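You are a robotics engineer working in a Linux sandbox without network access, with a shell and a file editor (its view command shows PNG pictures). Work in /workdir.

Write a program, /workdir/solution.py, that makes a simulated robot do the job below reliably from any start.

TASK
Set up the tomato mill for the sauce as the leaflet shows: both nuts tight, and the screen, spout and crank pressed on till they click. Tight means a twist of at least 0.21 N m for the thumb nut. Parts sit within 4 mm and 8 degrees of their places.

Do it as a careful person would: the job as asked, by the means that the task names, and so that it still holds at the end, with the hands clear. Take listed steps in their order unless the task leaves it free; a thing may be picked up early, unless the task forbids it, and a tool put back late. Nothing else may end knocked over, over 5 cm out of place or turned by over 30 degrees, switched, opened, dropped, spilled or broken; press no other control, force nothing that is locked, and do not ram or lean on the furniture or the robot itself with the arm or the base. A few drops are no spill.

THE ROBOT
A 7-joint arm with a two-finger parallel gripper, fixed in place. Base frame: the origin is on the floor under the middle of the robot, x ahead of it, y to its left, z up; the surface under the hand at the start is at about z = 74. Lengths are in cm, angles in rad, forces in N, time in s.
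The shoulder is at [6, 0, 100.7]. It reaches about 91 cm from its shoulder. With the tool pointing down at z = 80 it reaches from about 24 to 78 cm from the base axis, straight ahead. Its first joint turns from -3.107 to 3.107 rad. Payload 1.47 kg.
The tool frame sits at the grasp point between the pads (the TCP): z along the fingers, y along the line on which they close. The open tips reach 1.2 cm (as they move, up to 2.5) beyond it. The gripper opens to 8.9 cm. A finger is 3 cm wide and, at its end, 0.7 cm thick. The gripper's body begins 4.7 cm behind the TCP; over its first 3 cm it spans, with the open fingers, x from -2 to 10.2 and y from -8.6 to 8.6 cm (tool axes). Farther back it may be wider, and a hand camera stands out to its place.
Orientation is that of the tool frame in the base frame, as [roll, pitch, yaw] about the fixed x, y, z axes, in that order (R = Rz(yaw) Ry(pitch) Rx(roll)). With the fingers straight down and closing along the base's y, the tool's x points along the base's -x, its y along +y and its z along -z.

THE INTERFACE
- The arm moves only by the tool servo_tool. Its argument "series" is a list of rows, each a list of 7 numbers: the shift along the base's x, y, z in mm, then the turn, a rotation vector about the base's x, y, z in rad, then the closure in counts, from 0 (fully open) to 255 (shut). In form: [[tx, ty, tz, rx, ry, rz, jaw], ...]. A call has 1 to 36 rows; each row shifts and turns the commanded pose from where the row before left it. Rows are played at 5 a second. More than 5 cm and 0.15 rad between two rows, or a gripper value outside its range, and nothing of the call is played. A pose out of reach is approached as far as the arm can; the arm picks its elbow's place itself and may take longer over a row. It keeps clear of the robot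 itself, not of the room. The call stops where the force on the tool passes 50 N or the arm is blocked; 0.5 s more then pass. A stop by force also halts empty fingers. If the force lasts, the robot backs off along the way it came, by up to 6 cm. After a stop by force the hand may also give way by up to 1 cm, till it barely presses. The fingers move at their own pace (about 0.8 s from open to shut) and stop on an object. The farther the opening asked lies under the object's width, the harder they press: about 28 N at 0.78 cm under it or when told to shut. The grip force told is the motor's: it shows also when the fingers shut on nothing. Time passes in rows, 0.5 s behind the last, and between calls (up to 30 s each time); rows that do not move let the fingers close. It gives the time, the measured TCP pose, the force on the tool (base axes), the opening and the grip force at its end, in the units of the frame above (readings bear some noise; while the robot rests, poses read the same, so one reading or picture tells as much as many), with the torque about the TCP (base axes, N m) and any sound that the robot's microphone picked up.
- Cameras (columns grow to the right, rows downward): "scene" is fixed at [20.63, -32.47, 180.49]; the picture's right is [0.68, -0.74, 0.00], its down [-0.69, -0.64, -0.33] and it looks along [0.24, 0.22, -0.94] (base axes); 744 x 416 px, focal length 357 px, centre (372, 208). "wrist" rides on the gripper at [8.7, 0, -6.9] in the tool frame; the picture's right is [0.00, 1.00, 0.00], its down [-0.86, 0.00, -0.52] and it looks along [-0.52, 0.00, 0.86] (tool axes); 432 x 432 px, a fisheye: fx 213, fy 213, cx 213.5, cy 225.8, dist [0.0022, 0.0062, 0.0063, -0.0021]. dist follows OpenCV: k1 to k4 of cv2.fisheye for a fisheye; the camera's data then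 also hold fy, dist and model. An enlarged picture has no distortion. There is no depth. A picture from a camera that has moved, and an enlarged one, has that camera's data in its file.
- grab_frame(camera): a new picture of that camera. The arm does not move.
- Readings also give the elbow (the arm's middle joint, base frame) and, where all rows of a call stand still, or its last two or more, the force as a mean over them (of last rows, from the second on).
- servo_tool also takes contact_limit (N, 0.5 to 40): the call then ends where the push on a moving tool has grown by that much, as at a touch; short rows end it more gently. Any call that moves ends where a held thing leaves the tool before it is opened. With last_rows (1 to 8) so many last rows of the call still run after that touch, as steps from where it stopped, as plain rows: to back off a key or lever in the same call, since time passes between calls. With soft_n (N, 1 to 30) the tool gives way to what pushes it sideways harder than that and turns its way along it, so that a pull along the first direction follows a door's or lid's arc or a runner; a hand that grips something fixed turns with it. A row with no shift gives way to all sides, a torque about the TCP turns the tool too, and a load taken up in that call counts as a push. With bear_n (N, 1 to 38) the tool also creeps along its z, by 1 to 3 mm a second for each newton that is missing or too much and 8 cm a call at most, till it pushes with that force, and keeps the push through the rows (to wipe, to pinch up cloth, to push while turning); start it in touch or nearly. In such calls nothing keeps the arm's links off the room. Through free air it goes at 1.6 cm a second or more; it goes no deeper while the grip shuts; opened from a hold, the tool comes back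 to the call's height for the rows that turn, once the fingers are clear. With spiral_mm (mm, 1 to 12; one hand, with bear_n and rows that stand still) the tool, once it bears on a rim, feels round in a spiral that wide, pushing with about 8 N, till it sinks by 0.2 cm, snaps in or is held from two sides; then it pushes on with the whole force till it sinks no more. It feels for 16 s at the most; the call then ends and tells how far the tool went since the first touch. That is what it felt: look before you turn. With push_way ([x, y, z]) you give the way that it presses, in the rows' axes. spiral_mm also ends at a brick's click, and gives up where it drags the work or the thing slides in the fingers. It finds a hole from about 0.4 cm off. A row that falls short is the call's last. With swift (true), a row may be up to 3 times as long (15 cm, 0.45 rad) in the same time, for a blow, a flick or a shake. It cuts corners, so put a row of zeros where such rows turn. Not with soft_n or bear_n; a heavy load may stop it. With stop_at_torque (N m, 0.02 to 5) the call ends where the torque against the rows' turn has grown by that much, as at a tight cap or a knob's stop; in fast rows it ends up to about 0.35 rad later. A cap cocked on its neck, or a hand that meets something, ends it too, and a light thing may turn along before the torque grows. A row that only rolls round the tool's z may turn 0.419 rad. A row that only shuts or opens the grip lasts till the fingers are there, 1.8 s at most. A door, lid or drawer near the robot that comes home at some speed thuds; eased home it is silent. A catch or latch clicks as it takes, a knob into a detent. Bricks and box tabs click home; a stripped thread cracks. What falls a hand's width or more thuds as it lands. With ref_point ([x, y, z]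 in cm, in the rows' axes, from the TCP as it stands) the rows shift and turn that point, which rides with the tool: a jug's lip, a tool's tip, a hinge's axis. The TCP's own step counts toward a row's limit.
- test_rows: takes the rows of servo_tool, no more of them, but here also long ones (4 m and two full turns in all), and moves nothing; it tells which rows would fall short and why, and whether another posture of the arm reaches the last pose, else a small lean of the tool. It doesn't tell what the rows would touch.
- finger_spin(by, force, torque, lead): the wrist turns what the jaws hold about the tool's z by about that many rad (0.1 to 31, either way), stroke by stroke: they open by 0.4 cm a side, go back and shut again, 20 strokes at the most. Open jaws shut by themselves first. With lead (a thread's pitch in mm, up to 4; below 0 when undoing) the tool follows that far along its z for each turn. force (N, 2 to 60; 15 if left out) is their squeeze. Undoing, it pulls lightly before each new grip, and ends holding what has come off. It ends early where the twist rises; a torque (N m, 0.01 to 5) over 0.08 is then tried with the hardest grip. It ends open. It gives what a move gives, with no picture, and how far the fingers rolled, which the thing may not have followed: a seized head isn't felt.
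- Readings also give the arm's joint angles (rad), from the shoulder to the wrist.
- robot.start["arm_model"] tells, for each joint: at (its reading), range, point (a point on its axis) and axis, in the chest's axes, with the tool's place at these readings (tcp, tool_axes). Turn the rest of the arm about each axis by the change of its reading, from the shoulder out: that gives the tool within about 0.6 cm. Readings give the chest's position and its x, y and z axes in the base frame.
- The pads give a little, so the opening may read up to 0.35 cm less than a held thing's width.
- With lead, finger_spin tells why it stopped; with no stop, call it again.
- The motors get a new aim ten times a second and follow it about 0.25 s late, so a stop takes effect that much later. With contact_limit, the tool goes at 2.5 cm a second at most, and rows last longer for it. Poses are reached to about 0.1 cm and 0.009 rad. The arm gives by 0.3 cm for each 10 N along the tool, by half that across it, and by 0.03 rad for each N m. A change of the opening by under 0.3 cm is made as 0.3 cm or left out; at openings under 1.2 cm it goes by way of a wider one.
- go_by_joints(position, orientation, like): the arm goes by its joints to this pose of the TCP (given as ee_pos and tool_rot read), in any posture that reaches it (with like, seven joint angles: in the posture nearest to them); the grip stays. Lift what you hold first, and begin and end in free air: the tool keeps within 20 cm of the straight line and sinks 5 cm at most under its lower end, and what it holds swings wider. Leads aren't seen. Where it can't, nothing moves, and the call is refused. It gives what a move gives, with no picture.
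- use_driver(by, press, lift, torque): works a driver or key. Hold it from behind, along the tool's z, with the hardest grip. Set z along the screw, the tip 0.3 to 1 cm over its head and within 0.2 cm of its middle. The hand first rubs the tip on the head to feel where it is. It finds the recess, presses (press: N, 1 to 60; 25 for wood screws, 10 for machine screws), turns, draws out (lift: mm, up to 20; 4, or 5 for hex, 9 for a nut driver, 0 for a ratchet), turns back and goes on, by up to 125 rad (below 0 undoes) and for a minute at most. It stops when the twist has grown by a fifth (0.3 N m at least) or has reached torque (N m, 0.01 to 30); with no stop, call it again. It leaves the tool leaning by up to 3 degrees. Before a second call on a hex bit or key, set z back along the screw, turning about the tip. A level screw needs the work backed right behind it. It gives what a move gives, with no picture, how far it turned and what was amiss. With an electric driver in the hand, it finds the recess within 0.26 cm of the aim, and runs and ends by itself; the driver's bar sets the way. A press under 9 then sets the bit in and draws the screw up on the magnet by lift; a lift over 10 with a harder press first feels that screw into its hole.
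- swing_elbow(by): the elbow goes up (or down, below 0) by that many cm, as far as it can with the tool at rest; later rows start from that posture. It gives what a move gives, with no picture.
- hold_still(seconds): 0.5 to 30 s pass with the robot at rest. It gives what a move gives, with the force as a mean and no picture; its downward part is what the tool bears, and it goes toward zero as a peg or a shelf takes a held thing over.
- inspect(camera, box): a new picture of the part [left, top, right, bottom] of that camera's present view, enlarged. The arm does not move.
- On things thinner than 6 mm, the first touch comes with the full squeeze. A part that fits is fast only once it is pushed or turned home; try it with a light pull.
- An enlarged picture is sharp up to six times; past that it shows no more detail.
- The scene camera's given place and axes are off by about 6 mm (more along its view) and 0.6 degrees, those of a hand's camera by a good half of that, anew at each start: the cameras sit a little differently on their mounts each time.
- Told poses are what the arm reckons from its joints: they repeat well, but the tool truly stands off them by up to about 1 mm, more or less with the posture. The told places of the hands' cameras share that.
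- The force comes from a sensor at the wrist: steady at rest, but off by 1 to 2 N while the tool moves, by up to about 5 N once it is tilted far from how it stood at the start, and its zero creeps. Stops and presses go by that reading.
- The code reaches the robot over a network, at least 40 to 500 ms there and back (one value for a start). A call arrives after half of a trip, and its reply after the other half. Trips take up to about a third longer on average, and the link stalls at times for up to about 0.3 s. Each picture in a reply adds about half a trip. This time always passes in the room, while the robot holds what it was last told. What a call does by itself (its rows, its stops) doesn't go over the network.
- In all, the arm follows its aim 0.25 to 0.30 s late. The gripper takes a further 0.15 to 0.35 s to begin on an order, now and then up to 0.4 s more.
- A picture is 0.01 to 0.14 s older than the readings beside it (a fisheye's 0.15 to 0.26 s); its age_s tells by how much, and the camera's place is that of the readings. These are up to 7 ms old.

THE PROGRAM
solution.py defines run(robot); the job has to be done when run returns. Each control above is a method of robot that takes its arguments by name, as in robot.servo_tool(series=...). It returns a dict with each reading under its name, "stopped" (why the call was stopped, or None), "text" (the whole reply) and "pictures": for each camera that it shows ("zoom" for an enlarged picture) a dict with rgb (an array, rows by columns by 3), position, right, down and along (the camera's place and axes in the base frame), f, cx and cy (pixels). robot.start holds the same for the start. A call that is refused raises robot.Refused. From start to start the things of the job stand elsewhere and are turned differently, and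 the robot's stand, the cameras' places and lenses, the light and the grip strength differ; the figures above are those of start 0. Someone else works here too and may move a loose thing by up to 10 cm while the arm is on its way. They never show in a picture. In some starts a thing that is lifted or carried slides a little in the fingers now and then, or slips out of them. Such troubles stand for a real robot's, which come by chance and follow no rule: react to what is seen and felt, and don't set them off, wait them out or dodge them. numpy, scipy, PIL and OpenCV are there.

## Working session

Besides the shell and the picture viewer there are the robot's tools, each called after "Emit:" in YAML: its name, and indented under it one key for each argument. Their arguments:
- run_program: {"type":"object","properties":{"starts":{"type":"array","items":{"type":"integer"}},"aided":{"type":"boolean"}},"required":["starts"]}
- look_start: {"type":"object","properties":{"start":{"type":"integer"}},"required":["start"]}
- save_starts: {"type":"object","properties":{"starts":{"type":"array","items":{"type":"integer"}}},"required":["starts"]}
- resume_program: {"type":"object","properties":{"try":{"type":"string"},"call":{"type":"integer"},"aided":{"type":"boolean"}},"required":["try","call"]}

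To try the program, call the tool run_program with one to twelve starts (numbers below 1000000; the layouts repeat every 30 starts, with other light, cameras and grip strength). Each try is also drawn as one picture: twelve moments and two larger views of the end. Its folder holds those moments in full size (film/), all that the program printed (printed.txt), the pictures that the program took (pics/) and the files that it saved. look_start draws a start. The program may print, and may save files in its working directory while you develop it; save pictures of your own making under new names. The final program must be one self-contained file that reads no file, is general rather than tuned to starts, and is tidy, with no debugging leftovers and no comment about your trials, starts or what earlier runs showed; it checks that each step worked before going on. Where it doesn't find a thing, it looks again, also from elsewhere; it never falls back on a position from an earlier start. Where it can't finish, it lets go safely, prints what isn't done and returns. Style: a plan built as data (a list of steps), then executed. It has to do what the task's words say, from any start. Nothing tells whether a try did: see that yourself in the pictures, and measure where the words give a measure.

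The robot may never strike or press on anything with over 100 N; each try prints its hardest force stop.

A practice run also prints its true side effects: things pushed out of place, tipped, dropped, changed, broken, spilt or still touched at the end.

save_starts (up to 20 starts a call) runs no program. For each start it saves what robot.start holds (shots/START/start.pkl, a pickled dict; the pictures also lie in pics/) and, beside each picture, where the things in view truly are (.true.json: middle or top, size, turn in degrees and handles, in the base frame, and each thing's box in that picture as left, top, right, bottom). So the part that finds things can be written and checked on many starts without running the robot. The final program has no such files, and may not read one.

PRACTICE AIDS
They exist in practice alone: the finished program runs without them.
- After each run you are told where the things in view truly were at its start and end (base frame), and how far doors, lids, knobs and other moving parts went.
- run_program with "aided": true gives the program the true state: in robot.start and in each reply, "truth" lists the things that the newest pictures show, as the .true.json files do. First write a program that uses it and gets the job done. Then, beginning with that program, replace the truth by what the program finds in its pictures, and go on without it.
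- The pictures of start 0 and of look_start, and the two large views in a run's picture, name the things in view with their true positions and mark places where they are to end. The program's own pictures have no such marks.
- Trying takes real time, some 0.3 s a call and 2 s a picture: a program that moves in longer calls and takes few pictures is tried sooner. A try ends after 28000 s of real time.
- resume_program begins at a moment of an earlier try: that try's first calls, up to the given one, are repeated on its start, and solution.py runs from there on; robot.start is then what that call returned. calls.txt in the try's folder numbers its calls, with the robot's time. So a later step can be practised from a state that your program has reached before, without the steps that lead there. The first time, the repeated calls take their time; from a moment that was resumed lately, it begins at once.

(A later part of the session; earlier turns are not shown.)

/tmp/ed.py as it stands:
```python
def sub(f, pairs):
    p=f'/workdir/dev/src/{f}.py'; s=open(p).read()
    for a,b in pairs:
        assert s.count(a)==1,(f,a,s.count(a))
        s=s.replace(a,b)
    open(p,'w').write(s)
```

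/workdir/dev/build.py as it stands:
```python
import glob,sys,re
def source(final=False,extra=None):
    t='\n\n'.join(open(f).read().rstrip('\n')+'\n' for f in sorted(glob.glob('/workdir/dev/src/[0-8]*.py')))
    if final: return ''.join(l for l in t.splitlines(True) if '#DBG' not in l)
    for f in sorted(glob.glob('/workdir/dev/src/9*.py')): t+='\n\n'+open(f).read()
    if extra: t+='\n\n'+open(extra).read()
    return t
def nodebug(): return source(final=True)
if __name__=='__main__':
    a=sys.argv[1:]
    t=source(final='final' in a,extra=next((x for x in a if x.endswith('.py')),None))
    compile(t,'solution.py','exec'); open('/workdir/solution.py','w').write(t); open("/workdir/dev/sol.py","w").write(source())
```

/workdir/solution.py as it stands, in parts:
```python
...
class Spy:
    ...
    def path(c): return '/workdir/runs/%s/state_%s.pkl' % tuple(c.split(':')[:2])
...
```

```bash
cd /workdir; grep -v "hold_\|go_by" runs/068_start125/log.txt | cut -c1-210 | head -150
```

```text
CASE 067_start125:t507:11:12
== state 11 at call 507
== step pusher
TROUBLE resumed
== state t509 at call 509
  #511 servo t1030 r4 [0. 0. 0.]  [ 59.55  17.65 114.78] F [-0.3  0.2  0.3] T [-0.04 -0.05  0.03] w 1.090 0.100  mean force: [-0.32, 0.14, 0.36]
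  #512 servo t1032 r4 [0.02 0.07 4.  ]  [ 59.53  17.72 118.8 ] F [0.4 0.3 0.6] T [-0.07  0.06  0.02] w 1.090 0.100  
  #513 servo t1034 r6 [0. 0. 0.]  [ 59.5   17.74 118.7 ] F [0.1 0.2 0.5] T [-0.05  0.01  0.02] w 8.880 0.000  mean force: [0.05, 0.26, 0.51]
 fit1 pusher share 0.04 [58.75 22.11 74.44] yaw 0.1 moved [-1.56 -1.62  0.49] [-1.89 -1.44  0.04]  n2 first 0.02
 fit2 pusher share 0.13 [75.48 -1.51 76.3 ] yaw 104.1 moved [-0.14  1.13 -0.14] [-0.19  9.54  2.5 ]  n2 first 0.13
 fit3 pusher share 0.19 [68.02 25.57 75.56] yaw -73.9 moved [-0.36 -0.82 -0.88] [ 0.31 19.61 -2.36]  n2 first 0.19
 fit4 pusher share 0.16 [71.6  13.05 77.56] yaw -74.7 moved [-0.98  0.94  1.02] [-0.04 -4.52  4.4 ]  n2 first 0.14
 fit5 pusher share 0.16 [73.8   4.83 76.66] yaw 104.6 moved [ 0.95  1.22 -0.08] [-0.3  13.38  2.75]  n2 first 0.15
 fit6 pusher share 0.18 [54.68 18.78 71.95] yaw 0.2 moved [-1.85  0.1  -1.9 ] [3.18 6.71 0.03]  n2 first 0.14
== state r566 at call 566
RUMMAGE pusher [59.54 17.59 77.  ] 284 [0.31 0.31 0.32 0.43]
 fit7 pusher share 0.45 [45.02  9.08 80.89] yaw 52.1 moved [-9.59  3.27 31.39] [146.08 -40.21 -81.16]  n24 first 0.00
 fit8 pusher share 0.16 [43.82 10.06 79.68] yaw 44.5 moved [ 0.04  1.56 -1.21] [  4.04   1.88 -10.94]  n2 first 0.16
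 fit9 pusher share 0.34 [46.36 16.51 74.61] yaw 11.3 moved [ 0.04 -0.22 -0.48] [ 0.05 -3.69  1.84]  n2 first 0.34
 fit10 pusher share 0.17 [47.2   8.2  82.18] yaw 42.1 moved [ 0.75 -1.43  2.33] [-0.41  0.4   1.16]  n2 first 0.11
== state r601 at call 601
RUMMAGE pusher [52.91  4.78 77.  ] 284 [0.35 0.36 0.36 0.36]
 fit11 pusher share 0.44 [58.94 -6.19 91.04] yaw 142.0 moved [-1.55 12.24  4.58] [ 17.46  22.29 -42.26]  n24 first 0.37
 fit12 pusher share 0.32 [56.42 -6.19 88.6 ] yaw 142.3 moved [ 1.98  1.57 -2.42] [-3.5  -3.12  1.86]  n2 first 0.18
 fit13 pusher share 0.22 [ 61.46 -41.5   74.27] yaw 105.7 moved [-1.77  0.21 -1.88] [ 0.15  9.04 -1.46]  n2 first 0.18
 fit14 pusher share 0.15 [33.79 39.63 74.03] yaw -89.7 moved [-0.11 -0.01 -2.33] [-0.03 13.03  0.01]  n2 first 0.15
 fit15 pusher share 0.21 [26.05 20.53 74.49] yaw -71.7 moved [ 0.26 -1.18 -1.95] [ 0.5   6.57 -6.96]  n2 first 0.21
 fit16 pusher share 0.23 [ 75.03 -41.8   77.51] yaw -76.7 moved [0.16 0.6  1.07] [-0.03 -2.15  1.74]  n2 first 0.18
 fit17 pusher share 0.07 [47.81 -7.21 74.17] yaw -0.0 moved [-0.33 -0.66  0.17] [-3.83  0.12 -0.03]  n2 first 0.07
 fit18 pusher share 0.11 [ 57.37 -28.52  76.9 ] yaw 0.0 moved [-0.63  1.12  2.82] [ 0.13 -4.44  0.04]  n2 first 0.08
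 fit19 pusher share 0.09 [ 61.12 -43.4   77.86] yaw -174.1 moved [1.26 2.2  1.6 ] [ 0.09 -7.58  7.41]  n2 first 0.07
 fit20 pusher share 0.23 [ 68.69 -18.24  74.11] yaw -76.2 moved [-0.29 -1.25 -2.32] [ 0.58  8.29 -6.91]  n2 first 0.22
 fit21 pusher share 0.18 [ 54.99 -14.64  73.3 ] yaw 12.8 moved [ 0.47  0.22 -3.14] [-0.05  0.65  1.18]  n2 first 0.08
 fit22 pusher share 0.21 [ 75.53 -40.47  78.28] yaw 20.8 moved [-0.02 -1.5   1.83] [ 0.48  3.46 -7.4 ]  n2 first 0.21
 fit23 pusher share 0.13 [ 57.02 -24.09  74.08] yaw -0.1 moved [-0.2   0.87  0.  ] [-2.98  1.4  -0.01]  n2 first 0.11
 fit24 pusher share 0.10 [33.71 24.81 73.03] yaw 0.0 moved [ 0.21  0.29 -1.03] [ 0.17 -5.56  0.02]  n2 first 0.10
 fit25 pusher share 0.19 [26.38 33.68 75.2 ] yaw 88.2 moved [-0.    0.15 -1.24] [ 0.05 -1.62 -2.37]  n2 first 0.19
 fit26 pusher share 0.20 [24.71 38.51 75.49] yaw -179.1 moved [-0.3  -0.02 -0.95] [ 0.   -4.91  1.07]  n4 first 0.20
 fit27 pusher share 0.55 [56.69 18.84 76.07] yaw 12.7 moved [ 0.16  0.1  -0.37] [-0.09  0.97  1.45]  n2 first 0.55
  #736 servo t1560 r698 [0. 0. 0.]  [45.64 24.02 95.54] F [ 0.3 -0.1 -1. ] T [-0.08 -0.03  0.  ] w 6.960 0.100  mean force: [0.38, -0.06, -1.02]
 fit28 pusher share 0.47 [56.58 18.89 76.19] yaw 12.7 moved [-0.09  0.07  0.12] [-0.01  0.3   0.04]  n1 first 0.47
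  #740 servo t1568 r702 [ 0.75 -0.43 -6.47] {'contact_limit': 5} [55.04 19.19 82.54] F [-0.1  1.   0.5] T [-0.16  0.02  0.01] w 6.960 0.100  
 fit29 pusher share 0.44 [56.54 18.88 76.19] yaw 12.7 moved [-0.04 -0.01  0.  ] [-0.03  0.95  0.23]  n1 first 0.44
  #742 servo t1569 r704 [0. 0. 0.]  [55.06 19.2  82.55] F [0.1 1.  0.3] T [-0.15  0.03  0.01] w 4.490 0.100  mean force: [0.13, 0.92, 0.35]
  #743 servo t1572 r705 [ 0.52 -0.35 -4.44] {'contact_limit': 5} [55.69 18.84 78.14] F [0.  0.5 0.1] T [-0.08  0.    0.02] w 4.490 0.100  
  #744 servo t1573 r706 [0. 0. 0.]  [55.66 18.86 78.15] F [0.2 0.4 0.2] T [-0.08  0.06  0.02] w 3.040 27.900  mean force: [0.11, 0.52, 0.26]
  #745 servo t1575 r707 [0.  0.  0.5] {'contact_limit': 15} [55.63 18.84 78.62] F [-0.1  0.7 -0.5] T [-0.1  -0.03  0.02] w 3.040 27.900  
  #746 servo t1577 r709 [0. 5. 0.] {'contact_limit': 15} [55.6  23.83 78.66] F [-0.1  0.5 -0.3] T [-0.07 -0.03  0.02] w 3.040 28.900  
  #747 servo t1581 r712 [-0.31  0.24  5.99] {'contact_limit': 15} [55.36 24.04 84.65] F [ 0.3  0.7 -0.5] T [-0.11  0.03  0.  ] w 3.040 27.600  
 fit30 pusher share 0.56 [50.87 26.21 87.03] yaw -30.9 moved [-0.05  0.06  0.04] [-0.05 -0.94 -0.2 ]  n14 first 0.56
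  #751 servo t1594 r730 [ 0.61 -1.45 -7.59] {'contact_limit': 4} [50.94 25.46 81.46] F [-0.1  0.6 -0.3] T [-0.12 -0.03  0.02] w 3.040 27.900  
  #752 servo t1598 r734 [ 0.   0.  -3.4] {'contact_limit': 3} [50.91 25.51 78.59] F [0.  0.7 0.2] T [-0.08  0.05  0.02] w 3.040 28.300  stopped in row 17: the force on the tool changed by as much as was asked; 
PARKED pusher [51.54 24.79 76.44] yaw -30.0
  #753 servo t1600 r734 [0. 0. 0.]  [50.89 25.51 78.57] F [ 0.1  0.5 -0.1] T [-0.08  0.02  0.02] w 4.090 0.100  mean force: [0.05, 0.4, 0.16]
  #754 servo t1601 r735 [-0.27  0.64  3.94]  [50.58 26.13 82.6 ] F [-0.2  0.6  0.1] T [-0.1  -0.01  0.02] w 4.090 0.000  
  #755 servo t1603 r736 [-0.27  0.64  3.94]  [50.35 26.77 86.53] F [0.  0.5 0.1] T [-0.08  0.    0.02] w 4.090 0.100  
  #756 servo t1605 r738 [0. 0. 0.]  [50.37 26.73 86.48] F [0.1 0.4 0. ] T [-0.06  0.02  0.01] w 8.880 0.000  mean force: [0.09, 0.3, -0.03]
 fit31 pusher share 0.58 [51.75 24.58 76.23] yaw -33.2 moved [ 0.3  -0.11 -0.22] [-0.02  0.77 -0.14]  n1 first 0.58
  #760 servo t1614 r743 [ 6.28 -3.73 -8.46] {'contact_limit': 5} [40.73 30.95 80.51] F [-0.2  0.1  0. ] T [-0.03 -0.01  0.02] w 8.880 0.000  
 fit32 pusher share 0.58 [51.76 24.62 76.14] yaw -33.4 moved [-0.01  0.04 -0.09] [-0.03  0.55  0.12]  n1 first 0.58
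  #762 servo t1616 r744 [0. 0. 0.]  [40.69 30.97 80.51] F [-0.2  0.1  0. ] T [-0.02 -0.01  0.03] w 4.390 0.000  mean force: [-0.12, 0.15, -0.11]
  #763 servo t1618 r745 [ 2.45 -1.4  -3.5 ] {'contact_limit': 5} [43.18 29.52 77.  ] F [ 0.1  0.1 -0.3] T [-0.04  0.    0.01] w 4.390 0.000  
  #764 servo t1620 r746 [0. 0. 0.]  [43.17 29.52 77.  ] F [ 0.1  0.1 -0.4] T [-0.06 -0.02  0.  ] w 2.510 27.600  mean force: [0.14, 0.09, -0.31]
  #765 servo t1623 r749 [-1.7   0.98  5.67] {'contact_limit': 15} [41.42 30.58 82.69] F [ 0.6  0.1 -0.9] T [-0.04  0.07 -0.02] w 2.510 28.100  
 fit33 pusher share 0.58 [52.87  4.82 99.21] yaw 74.9 moved [0.05 0.08 0.03] [ 0.39 -0.55 -0.04]  n14 first 0.57
 fit34 bowl+bush+crank+cup+nut+hopper+housing+nut+screen+spout+worm share 0.68 [0.07 0.01 0.01] yaw 0.0 moved [0.02 0.11 0.03] [-0.04 -0.03  0.04]  0.3s
  #773 servo t1634 r761 [0.12 0.16 0.07]  [ 52.47   3.18 109.03] F [-0.9 -0.9  1. ] T [-0.12 -0.02 -0.05] w 2.510 28.100  
  #774 servo t1637 r763 [ 0.  -0.  -5.9] {'contact_limit': 6} [ 52.46   3.18 103.17] F [-0.1 -0.6  1.4] T [-0.19  0.05  0.04] w 2.510 28.700  
 fit35 pusher share 0.52 [52.94  5.11 93.33] yaw 74.9 moved [ 0.02 -0.01  0.04] [-0.15 -1.58 -0.  ]  n14 first 0.50
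 fit36 bowl+bush+crank+cup+nut+hopper+housing+nut+screen+spout+worm share 0.63 [0.08 0.07 0.01] yaw 0.0 moved [-0.01  0.02  0.01] [ 0.02 -0.02 -0.01]  0.3s
  #778 servo t1640 r767 [0.01 0.14 0.13]  [ 52.52   3.29 103.24] F [-1.  -0.8  1.3] T [-0.15 -0.03 -0.06] w 2.510 27.900  
  #779 servo t1643 r770 [ 0. -0. -4.] {'contact_limit': 5} [ 52.5    3.36 101.87] F [-0.2 -0.4  2.3] T [-0.18  0.04  0.01] w 2.510 27.800  stopped in row 10: the force on the tool changed by as much as was aske
 fit37 pusher share 0.70 [53.    5.24 92.03] yaw 74.8 moved [-0.17  0.01 -0.07] [-0.15 -0.83 -0.01]  n1 first 0.70
REAIM
  #781 servo t1645 r772 [-0.    0.    1.29]  [ 52.5    3.35 103.12] F [-0.5 -0.5  1.2] T [-0.16  0.02 -0.02] w 2.510 27.900  
 fit38 pusher share 0.52 [53.15  5.9  92.97] yaw 74.8 moved [ 0.23 -0.01  0.43] [-0.3  -5.84 -0.01]  n14 first 0.51
 fit39 bowl+bush+crank+cup+nut+hopper+housing+nut+screen+spout+worm share 0.63 [ 0.1   0.05 -0.01] yaw 0.0 moved [ 0.01 -0.05 -0.01] [ 0.   -0.01 -0.02]  0.3s
  #785 servo t1648 r777 [-0.01 -0.13  0.01]  [ 52.51   3.17 103.13] F [-0.2 -0.2  0.8] T [-0.16  0.04  0.01] w 2.510 28.200  
  #786 servo t1651 r780 [ 0.   -0.   -3.96] {'contact_limit': 5} [ 52.5    3.19 101.84] F [-0.3 -0.4  2.1] T [-0.14  0.04  0.02] w 2.510 27.500  stopped in row 9: the force on the tool changed by as much as was
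 fit40 pusher share 0.70 [53.03  5.18 92.06] yaw 74.8 moved [-0.16  0.01 -0.06] [-0.01 -1.15 -0.01]  n1 first 0.70
REAIM
  #788 servo t1652 r782 [-0.    0.    1.26]  [ 52.49   3.22 103.16] F [-0.1 -0.5  0.9] T [-0.13  0.05  0.03] w 2.510 28.400  
 fit41 pusher share 0.48 [53.15  5.88 93.06] yaw 74.9 moved [ 0.27 -0.01  0.43] [-0.28 -6.01 -0.01]  n14 first 0.47
 fit42 bowl+bush+crank+cup+nut+hopper+housing+nut+screen+spout+worm share 0.64 [ 0.1   0.07 -0.  ] yaw 0.0 moved [-0.01  0.01  0.01] [-0.   -0.   -0.01]  0.3s
  #792 servo t1656 r787 [-0.    0.03  0.09]  [ 52.48   3.24 103.21] F [-0.1 -0.3  1. ] T [-0.16  0.05  0.03] w 2.510 28.100  
  #793 servo t1658 r790 [ 0.   -0.   -4.02] {'contact_limit': 5} [ 52.5    3.24 101.85] F [-0.3 -0.7  2.2] T [-0.15  0.02  0.01] w 2.510 27.900  stopped in row 10: the force on the tool changed by as much as wa
 fit43 pusher share 0.68 [53.03  5.22 92.07] yaw 74.8 moved [-0.17  0.01 -0.06] [-0.04 -1.12 -0.  ]  n1 first 0.68
REAIM
  #795 servo t1660 r792 [-0.    0.    1.26]  [ 52.48   3.26 103.15] F [-0.5  0.   0.9] T [-0.18  0.01 -0.04] w 2.510 27.900  
 fit44 pusher share 0.48 [53.12  5.89 93.06] yaw 74.9 moved [ 0.28 -0.02  0.42] [-0.38 -5.98 -0.02]  n14 first 0.48
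 fit45 bowl+bush+crank+cup+nut+hopper+housing+nut+screen+spout+worm share 0.64 [ 0.11  0.11 -0.01] yaw -0.0 moved [0. 0. 0.] [ 0.01 -0.01 -0.02]  0.3s
  #799 servo t1663 r797 [0.01 0.02 0.09]  [ 52.47   3.27 103.18] F [-0.2 -0.3  1. ] T [-0.15  0.03  0.01] w 2.510 27.600  
  #800 servo t1666 r799 [ 0.   -0.   -3.99] {'contact_limit': 5} [ 52.47   3.27 101.85] F [-0.4 -0.6  1.9] T [-0.11  0.03  0.02] w 2.510 27.700  stopped in row 10: the force on the tool changed by as much as wa
 fit46 pusher share 0.69 [52.97  5.26 92.06] yaw 74.9 moved [-0.16  0.01 -0.06] [-0.11 -1.21 -0.  ]  n1 first 0.69
REAIM
  #802 servo t1667 r801 [-0.    0.    1.26]  [ 52.47   3.2  103.13] F [-0.1 -0.3  0.7] T [-0.13  0.04  0.02] w 2.510 27.600  
 fit47 pusher share 0.51 [52.88  4.93 93.21] yaw 74.9 moved [ 0.22 -0.01  0.08] [-0.07  0.39  0.  ]  n14 first 0.51
 fit48 bowl+bush+crank+cup+nut+hopper+housing+nut+screen+spout+worm share 0.63 [ 0.12  0.14 -0.02] yaw -0.0 moved [-0.   -0.   -0.01] [ 0.02 -0.01 -0.01]  0.3s
  #806 servo t1670 r805 [0.01 0.07 0.11]  [ 52.56   3.36 103.2 ] F [-0.1 -0.5  0.9] T [-0.13  0.04  0.02] w 2.510 27.700  
TROUBLE the pusher does not go in
== state t808 at call 808
  #810 servo t1676 r810 [ 0.   -0.    5.88] {'contact_limit': 25} [ 52.55   3.29 109.11] F [-0.2 -0.8  1. ] T [-0.12  0.03  0.01] w 2.510 28.300  
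 fit49 pusher share 0.53 [44.01 24.54 77.16] yaw 60.0 moved [-0.13  0.01 -0.07] [ 0.22  3.01 -0.01]  n14 first 0.53
  #817 servo t1688 r823 [ 1.79  2.99 -0.22] {'contact_limit': 4} [45.15 26.43 86.85] F [-0.3 -0.5  1.3] T [-0.15  0.1   0.02] w 2.510 28.300  
  #818 servo t1692 r826 [ 0.   0.  -3.4] {'contact_limit': 3} [45.19 26.51 83.77] F [ 0.  -0.6  1.3] T [-0.07  0.04  0.05] w 2.510 27.800  stopped in row 18: the force on the tool changed by as much as was aske
PARKED pusher [45.99 27.99 74.  ] yaw 0.0
  #819 servo t1693 r827 [0. 0. 0.]  [45.19 26.52 83.76] F [-0.3 -0.5  1.2] T [-0.09  0.06  0.02] w 3.600 0.100  mean force: [-0.15, -0.48, 1.29]
  #820 servo t1695 r827 [-1.7  -2.9   2.17]  [43.44 23.59 85.88] F [-0.1 -0.3  1.5] T [-0.13  0.09  0.03] w 3.600 0.100  
  #821 servo t1696 r828 [-1.7  -2.9   2.17]  [41.78 20.61 88.05] F [-0.4 -0.4  1.2] T [-0.12  0.05  0.01] w 3.600 0.000  
  #822 servo t1699 r830 [0. 0. 0.]  [41.77 20.65 88.04] F [-0.1 -0.6  1.4] T [-0.11  0.09  0.06] w 8.880 0.000  mean force: [-0.27, -0.46, 1.34]
 fit50 pusher share 0.50 [45.88 27.76 73.92] yaw 59.9 moved [-0.37  0.04 -0.08] [0.11 0.13 0.  ]  n1 first 0.50
  #828 servo t1706 r834 [-0.18 -0.29 -0.08] {'contact_limit': 5} [45.95 27.73 88.91] F [-0.3  0.5  0.4] T [-0.08 -0.03  0.02] w 8.880 0.100  
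 fit51 pusher share 0.50 [45.92 27.76 73.92] yaw 59.9 moved [ 0.02 -0.03  0.  ] [-0.09 -0.13 -0.  ]  n1 first 0.50
  #830 servo t1708 r835 [0. 0. 0.]  [45.96 27.75 88.88] F [-0.3  0.7  0.4] T [-0.12 -0.04  0.03] w 4.460 0.100  mean force: [-0.33, 0.7, 0.33]
  #831 servo t1711 r836 [-0.   -0.02 -4.5 ] {'contact_limit': 5} [45.88 27.77 84.42] F [-0.3  0.5  0.2] T [-0.08 -0.04  0.02] w 4.460 0.000  
  #832 servo t1713 r838 [0. 0. 0.]  [45.88 27.77 84.44] F [-0.2  0.5  0.4] T [-0.13 -0.03  0.03] w 2.570 27.600  mean force: [-0.27, 0.52, 0.22]
  #833 servo t1716 r840 [ 0. -0.  6.] {'contact_limit': 15} [45.97 27.76 90.46] F [-0.1  0.8 -0.6] T [-0.12 -0.01  0.01] w 2.570 28.100  
 fit52 pusher share 0.58 [52.89  4.83 99.15] yaw 29.9 moved [-0.03  0.02  0.03] [ 0.13 -0.01  0.  ]  n14 first 0.58
 fit53 bowl+bush+crank+cup+nut+hopper+housing+nut+screen+spout+worm share 0.75 [-0.05  0.03 -0.05] yaw 0.1 moved [-0.05  0.03 -0.05] [0.05 0.01 0.09]  0.3s
  #840 servo t1724 r848 [-0.02  0.03 -0.02]  [ 52.89   4.85 109.7 ] F [-0.2  0.7  0.2] T [-0.11 -0.02  0.02] w 2.570 28.100  
  #841 servo t1727 r850 [-0.    0.01 -5.9 ] {'contact_limit': 6} [ 52.87   4.87 103.79] F [ 0.   0.4 -0.1] T [-0.07  0.02  0.03] w 2.570 27.600  
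 fit54 pusher share 0.66 [52.89  4.85 93.29] yaw 29.8 moved [-0. -0.  0.] [-0.01  0.09  0.  ]  n1 first 0.66
 fit55 bowl+bush+crank+cup+nut+hopper+housing+nut+screen+spout+worm share 0.79 [-0.02  0.08 -0.05] yaw 0.1 moved [0.   0.01 0.01] [ 0.02 -0.02 -0.01]  0.3s
  #845 servo t1730 r854 [0.   0.   0.01]  [ 52.88   4.87 103.83] F [0.1 0.3 0.1] T [-0.06  0.03  0.02] w 2.570 27.800  
  #846 servo t1735 r858 [ 0.    0.01 -4.04] {'contact_limit': 5} [ 52.89   4.82 100.12] F [-0.2  0.5  0.9] T [-0.11  0.    0.03] w 2.510 28.000  stopped in row 21: the force on the tool changed by as much as wa
 fit56 pusher share 0.62 [52.89  4.8  89.56] yaw 29.8 moved [-0.01  0.    0.  ] [ 0.02 -0.05  0.  ]  n14 first 0.62
  #848 servo t1737 r862 [0. 0. 0.]  [ 52.89   4.82 100.12] F [0.1 0.6 0.5] T [-0.12  0.02  0.02] w 3.600 0.200  mean force: [-0.07, 0.59, 0.49]
  #849 servo t1739 r863 [-0.    0.01  4.  ]  [ 52.82   4.85 104.11] F [-0.5  0.4  0.2] T [-0.08 -0.06  0.03] w 3.600 0.000  
  #850 servo t1740 r863 [-0.    0.01  4.  ]  [ 52.81   4.83 108.07] F [-0.2  0.6 -0.3] T [-0.11 -0.02  0.02] w 3.600 0.000  
  #851 servo t1742 r864 [0. 0. 0.]  [ 52.82   4.82 108.1 ] F [-0.3  0.7  0.2] T [-0.12 -0.04  0.02] w 8.880 0.100  mean force: [-0.27, 0.69, 0.13]
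 fit57 bowl+bush+crank+cup+nut+hopper+housing+nut+screen+spout+worm share 0.79 [-0.16  0.1   0.  ] yaw 0.0 moved [-0.09  0.02 -0.03] [0.06 0.04 0.01]  0.3s
 fit58 pusher share 0.45 [52.84  4.8  89.63] yaw 29.7 moved [ 0.02 -0.01 -0.02] [ 0.07  0.15 -0.  ]  n1 first 0.45
CHECK pusher 0.454 [ 0.01 -0.01 -0.02]
== state 12 at call 853
== review
  #857 servo t1749 r869 [0. 0. 0.]  [48.97 -7.83 93.44] F [0.1 0.3 0.7] T [-0.08  0.03  0.02] w 8.880 0.000  mean force: [0.01, 0.38, 0.66]
 fit59 base+bush+crank+cup+nut+hopper+housing+nut+pusher+screen+spout+worm share 0.58 [-0.02 -0.17  0.06] yaw 0.0 moved [0.01 0.06 0.05] [-0.14  0.02  0.05]  0.4s
 fit60 bowl share 0.84 [55.23 -3.51 75.39] yaw 15.4 moved [0.05 0.06 0.02] [ 0.01 -0.02  0.  ]  n1 first 0.84
CHECK bowl 0.842 [-0.07  0.08 -0.06]
  #862 servo t1755 r873 [0. 0. 0.]  [ 50.89 -15.95  93.63] F [0.2 0.5 0.4] T [-0.11  0.05  0.02] w 8.880 0.000  mean force: [0.03, 0.47, 0.27]
 fit61 base+bowl+bush+crank+nut+hopper+housing+nut+pusher+screen+spout+worm share 0.76 [ 0.09  0.17 -0.04] yaw -0.1 moved [0.01 0.04 0.01] [ 0.   -0.04 -0.12]  0.4s
 fit62 cup share 0.78 [ 57.78 -12.82  75.34] yaw -44.7 moved [0.01 0.09 0.05] [-0.11  0.11  0.  ]  n1 first 0.78
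CHECK cup 0.784 [-0.03  0.12 -0.06]
  #869 servo t1766 r880 [0. 0. 0.]  [ 53.2   -4.29 102.53] F [-0.2  0.7  0.1] T [-0.12 -0.03  0.03] w 8.880 0.200  mean force: [-0.2, 0.63, 0.05]
 fit63 bowl+bush+crank+cup+nut+hopper+housing+nut+pusher+screen+worm share 0.67 [ 0.07 -0.2  -0.01] yaw -0.1 moved [0.02 0.03 0.05] [-0.21 -0.02 -0.09]  0.3s
 fit64 spout share 0.74 [56.63 -8.67 86.61] yaw -74.7 moved [-0.05  0.05 -0.03] [0.   0.25 0.17]  n1 first 0.74
CHECK spout 0.740 [-0.04  0.05  0.01]
  #875 servo t1776 r886 [0. 0. 0.]  [ 48.83  -6.73 102.56] F [0.1 0.8 0.2] T [-0.14  0.02  0.01] w 8.880 0.100  mean force: [0.1, 0.81, 0.28]
 fit65 bowl+bush+crank+cup+nut+hopper+housing+nut+pusher+spout+worm share 0.68 [ 0.09  0.05 -0.05] yaw -0.0 moved [-0.    0.07  0.  ] [-0.01 -0.06 -0.  ]  0.3s
 fit66 screen share 0.69 [53.68  2.16 86.51] yaw -74.6 moved [-0.02  0.05 -0.05] [0.   0.15 0.21]  n1 first 0.69
```

```bash
cd /workdir/dev; python3 - <<'E'
import sys; sys.path.insert(0,'/tmp')
from ed import sub
sub('7_grip', [('''    "crank": [*(grip for lean, down, depths in ((1.05, 3.5, (0.7, 0.1)), (0.92, 3.8, (0.7, 0)), (0.79, 4.15, (0.7, -0.1)),
                                                (1.56, 3.8, (0.5,)), (1.8, 3.8, (0.3,)))
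''','''    "crank": [*(grip for lean, down, depths in ((1.05, 3.5, (0.7, 0.1)), (0.92, 3.8, (0.7, 0)),
                                                (0.79, 4.15, (0.7, -0.1)), (1.56, 3.8, (0.5,)), (1.8, 3.8, (0.3,)))
''')])
E
python3 build.py final; cp ../solution.py final_069.py; rm -rf src_069; cp -r src src_069; python3 /tmp/unused.py; python3 -m pyflakes ../solution.py 2>&1 | head; grep -n "DBG\|log(\|open(\|pickle\|truth" ../solution.py; grep -n "#" ../solution.py | cut -c1-150; awk 'length>120' ../solution.py; wc ../solution.py; sed -n 1,22p ../solution.py
```

```text
python3.13: No module named pyflakes
597:        log = np.log(picture.blurred(1.0) + 6)
22:# ---------------------------------------------------------------- geometry
225:# ---------------------------------------------------------------- the things
226:# Parts that go on the mill's axis have x along it, toward the bowls. The others have z up.
321:# The leaflet, and the corners of the free table top, as seen from the mill's base, which is bolted down.
325:# Where parts lie on their holders.
333:# ---------------------------------------------------------------- the hand
374:# ---------------------------------------------------------------- seeing
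658:# The usual way comes first, the one farthest from it last.
723:# ---------------------------------------------------------------- the arm
909:# ---------------------------------------------------------------- the bench
1082:# ---------------------------------------------------------------- finding the things
1283:# ---------------------------------------------------------------- choosing grips
1307:# The grips that are far from upright serve to take a toppled part to a free place and to set it right.
1401:# ---------------------------------------------------------------- the work
  2119  12552 103623 ../solution.py
"""Sets up the tomato mill as its leaflet shows.

Every part is found by matching a model of its edges to pictures from the hand camera, gripped,
measured again in the fingers, brought to its seat under a force limit and checked there.
Lengths are in cm, angles in rad, forces in N. A pose is a 4 x 4 matrix.
"""
import re
from contextlib import suppress
from copy import copy
from dataclasses import dataclass
from itertools import chain, compress, islice, product

import cv2
import numpy as np
from scipy.spatial import cKDTree
from scipy.spatial.transform import Rotation

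EX, EY, EZ = np.eye(3)
TABLE = 74.0


# ---------------------------------------------------------------- geometry
```

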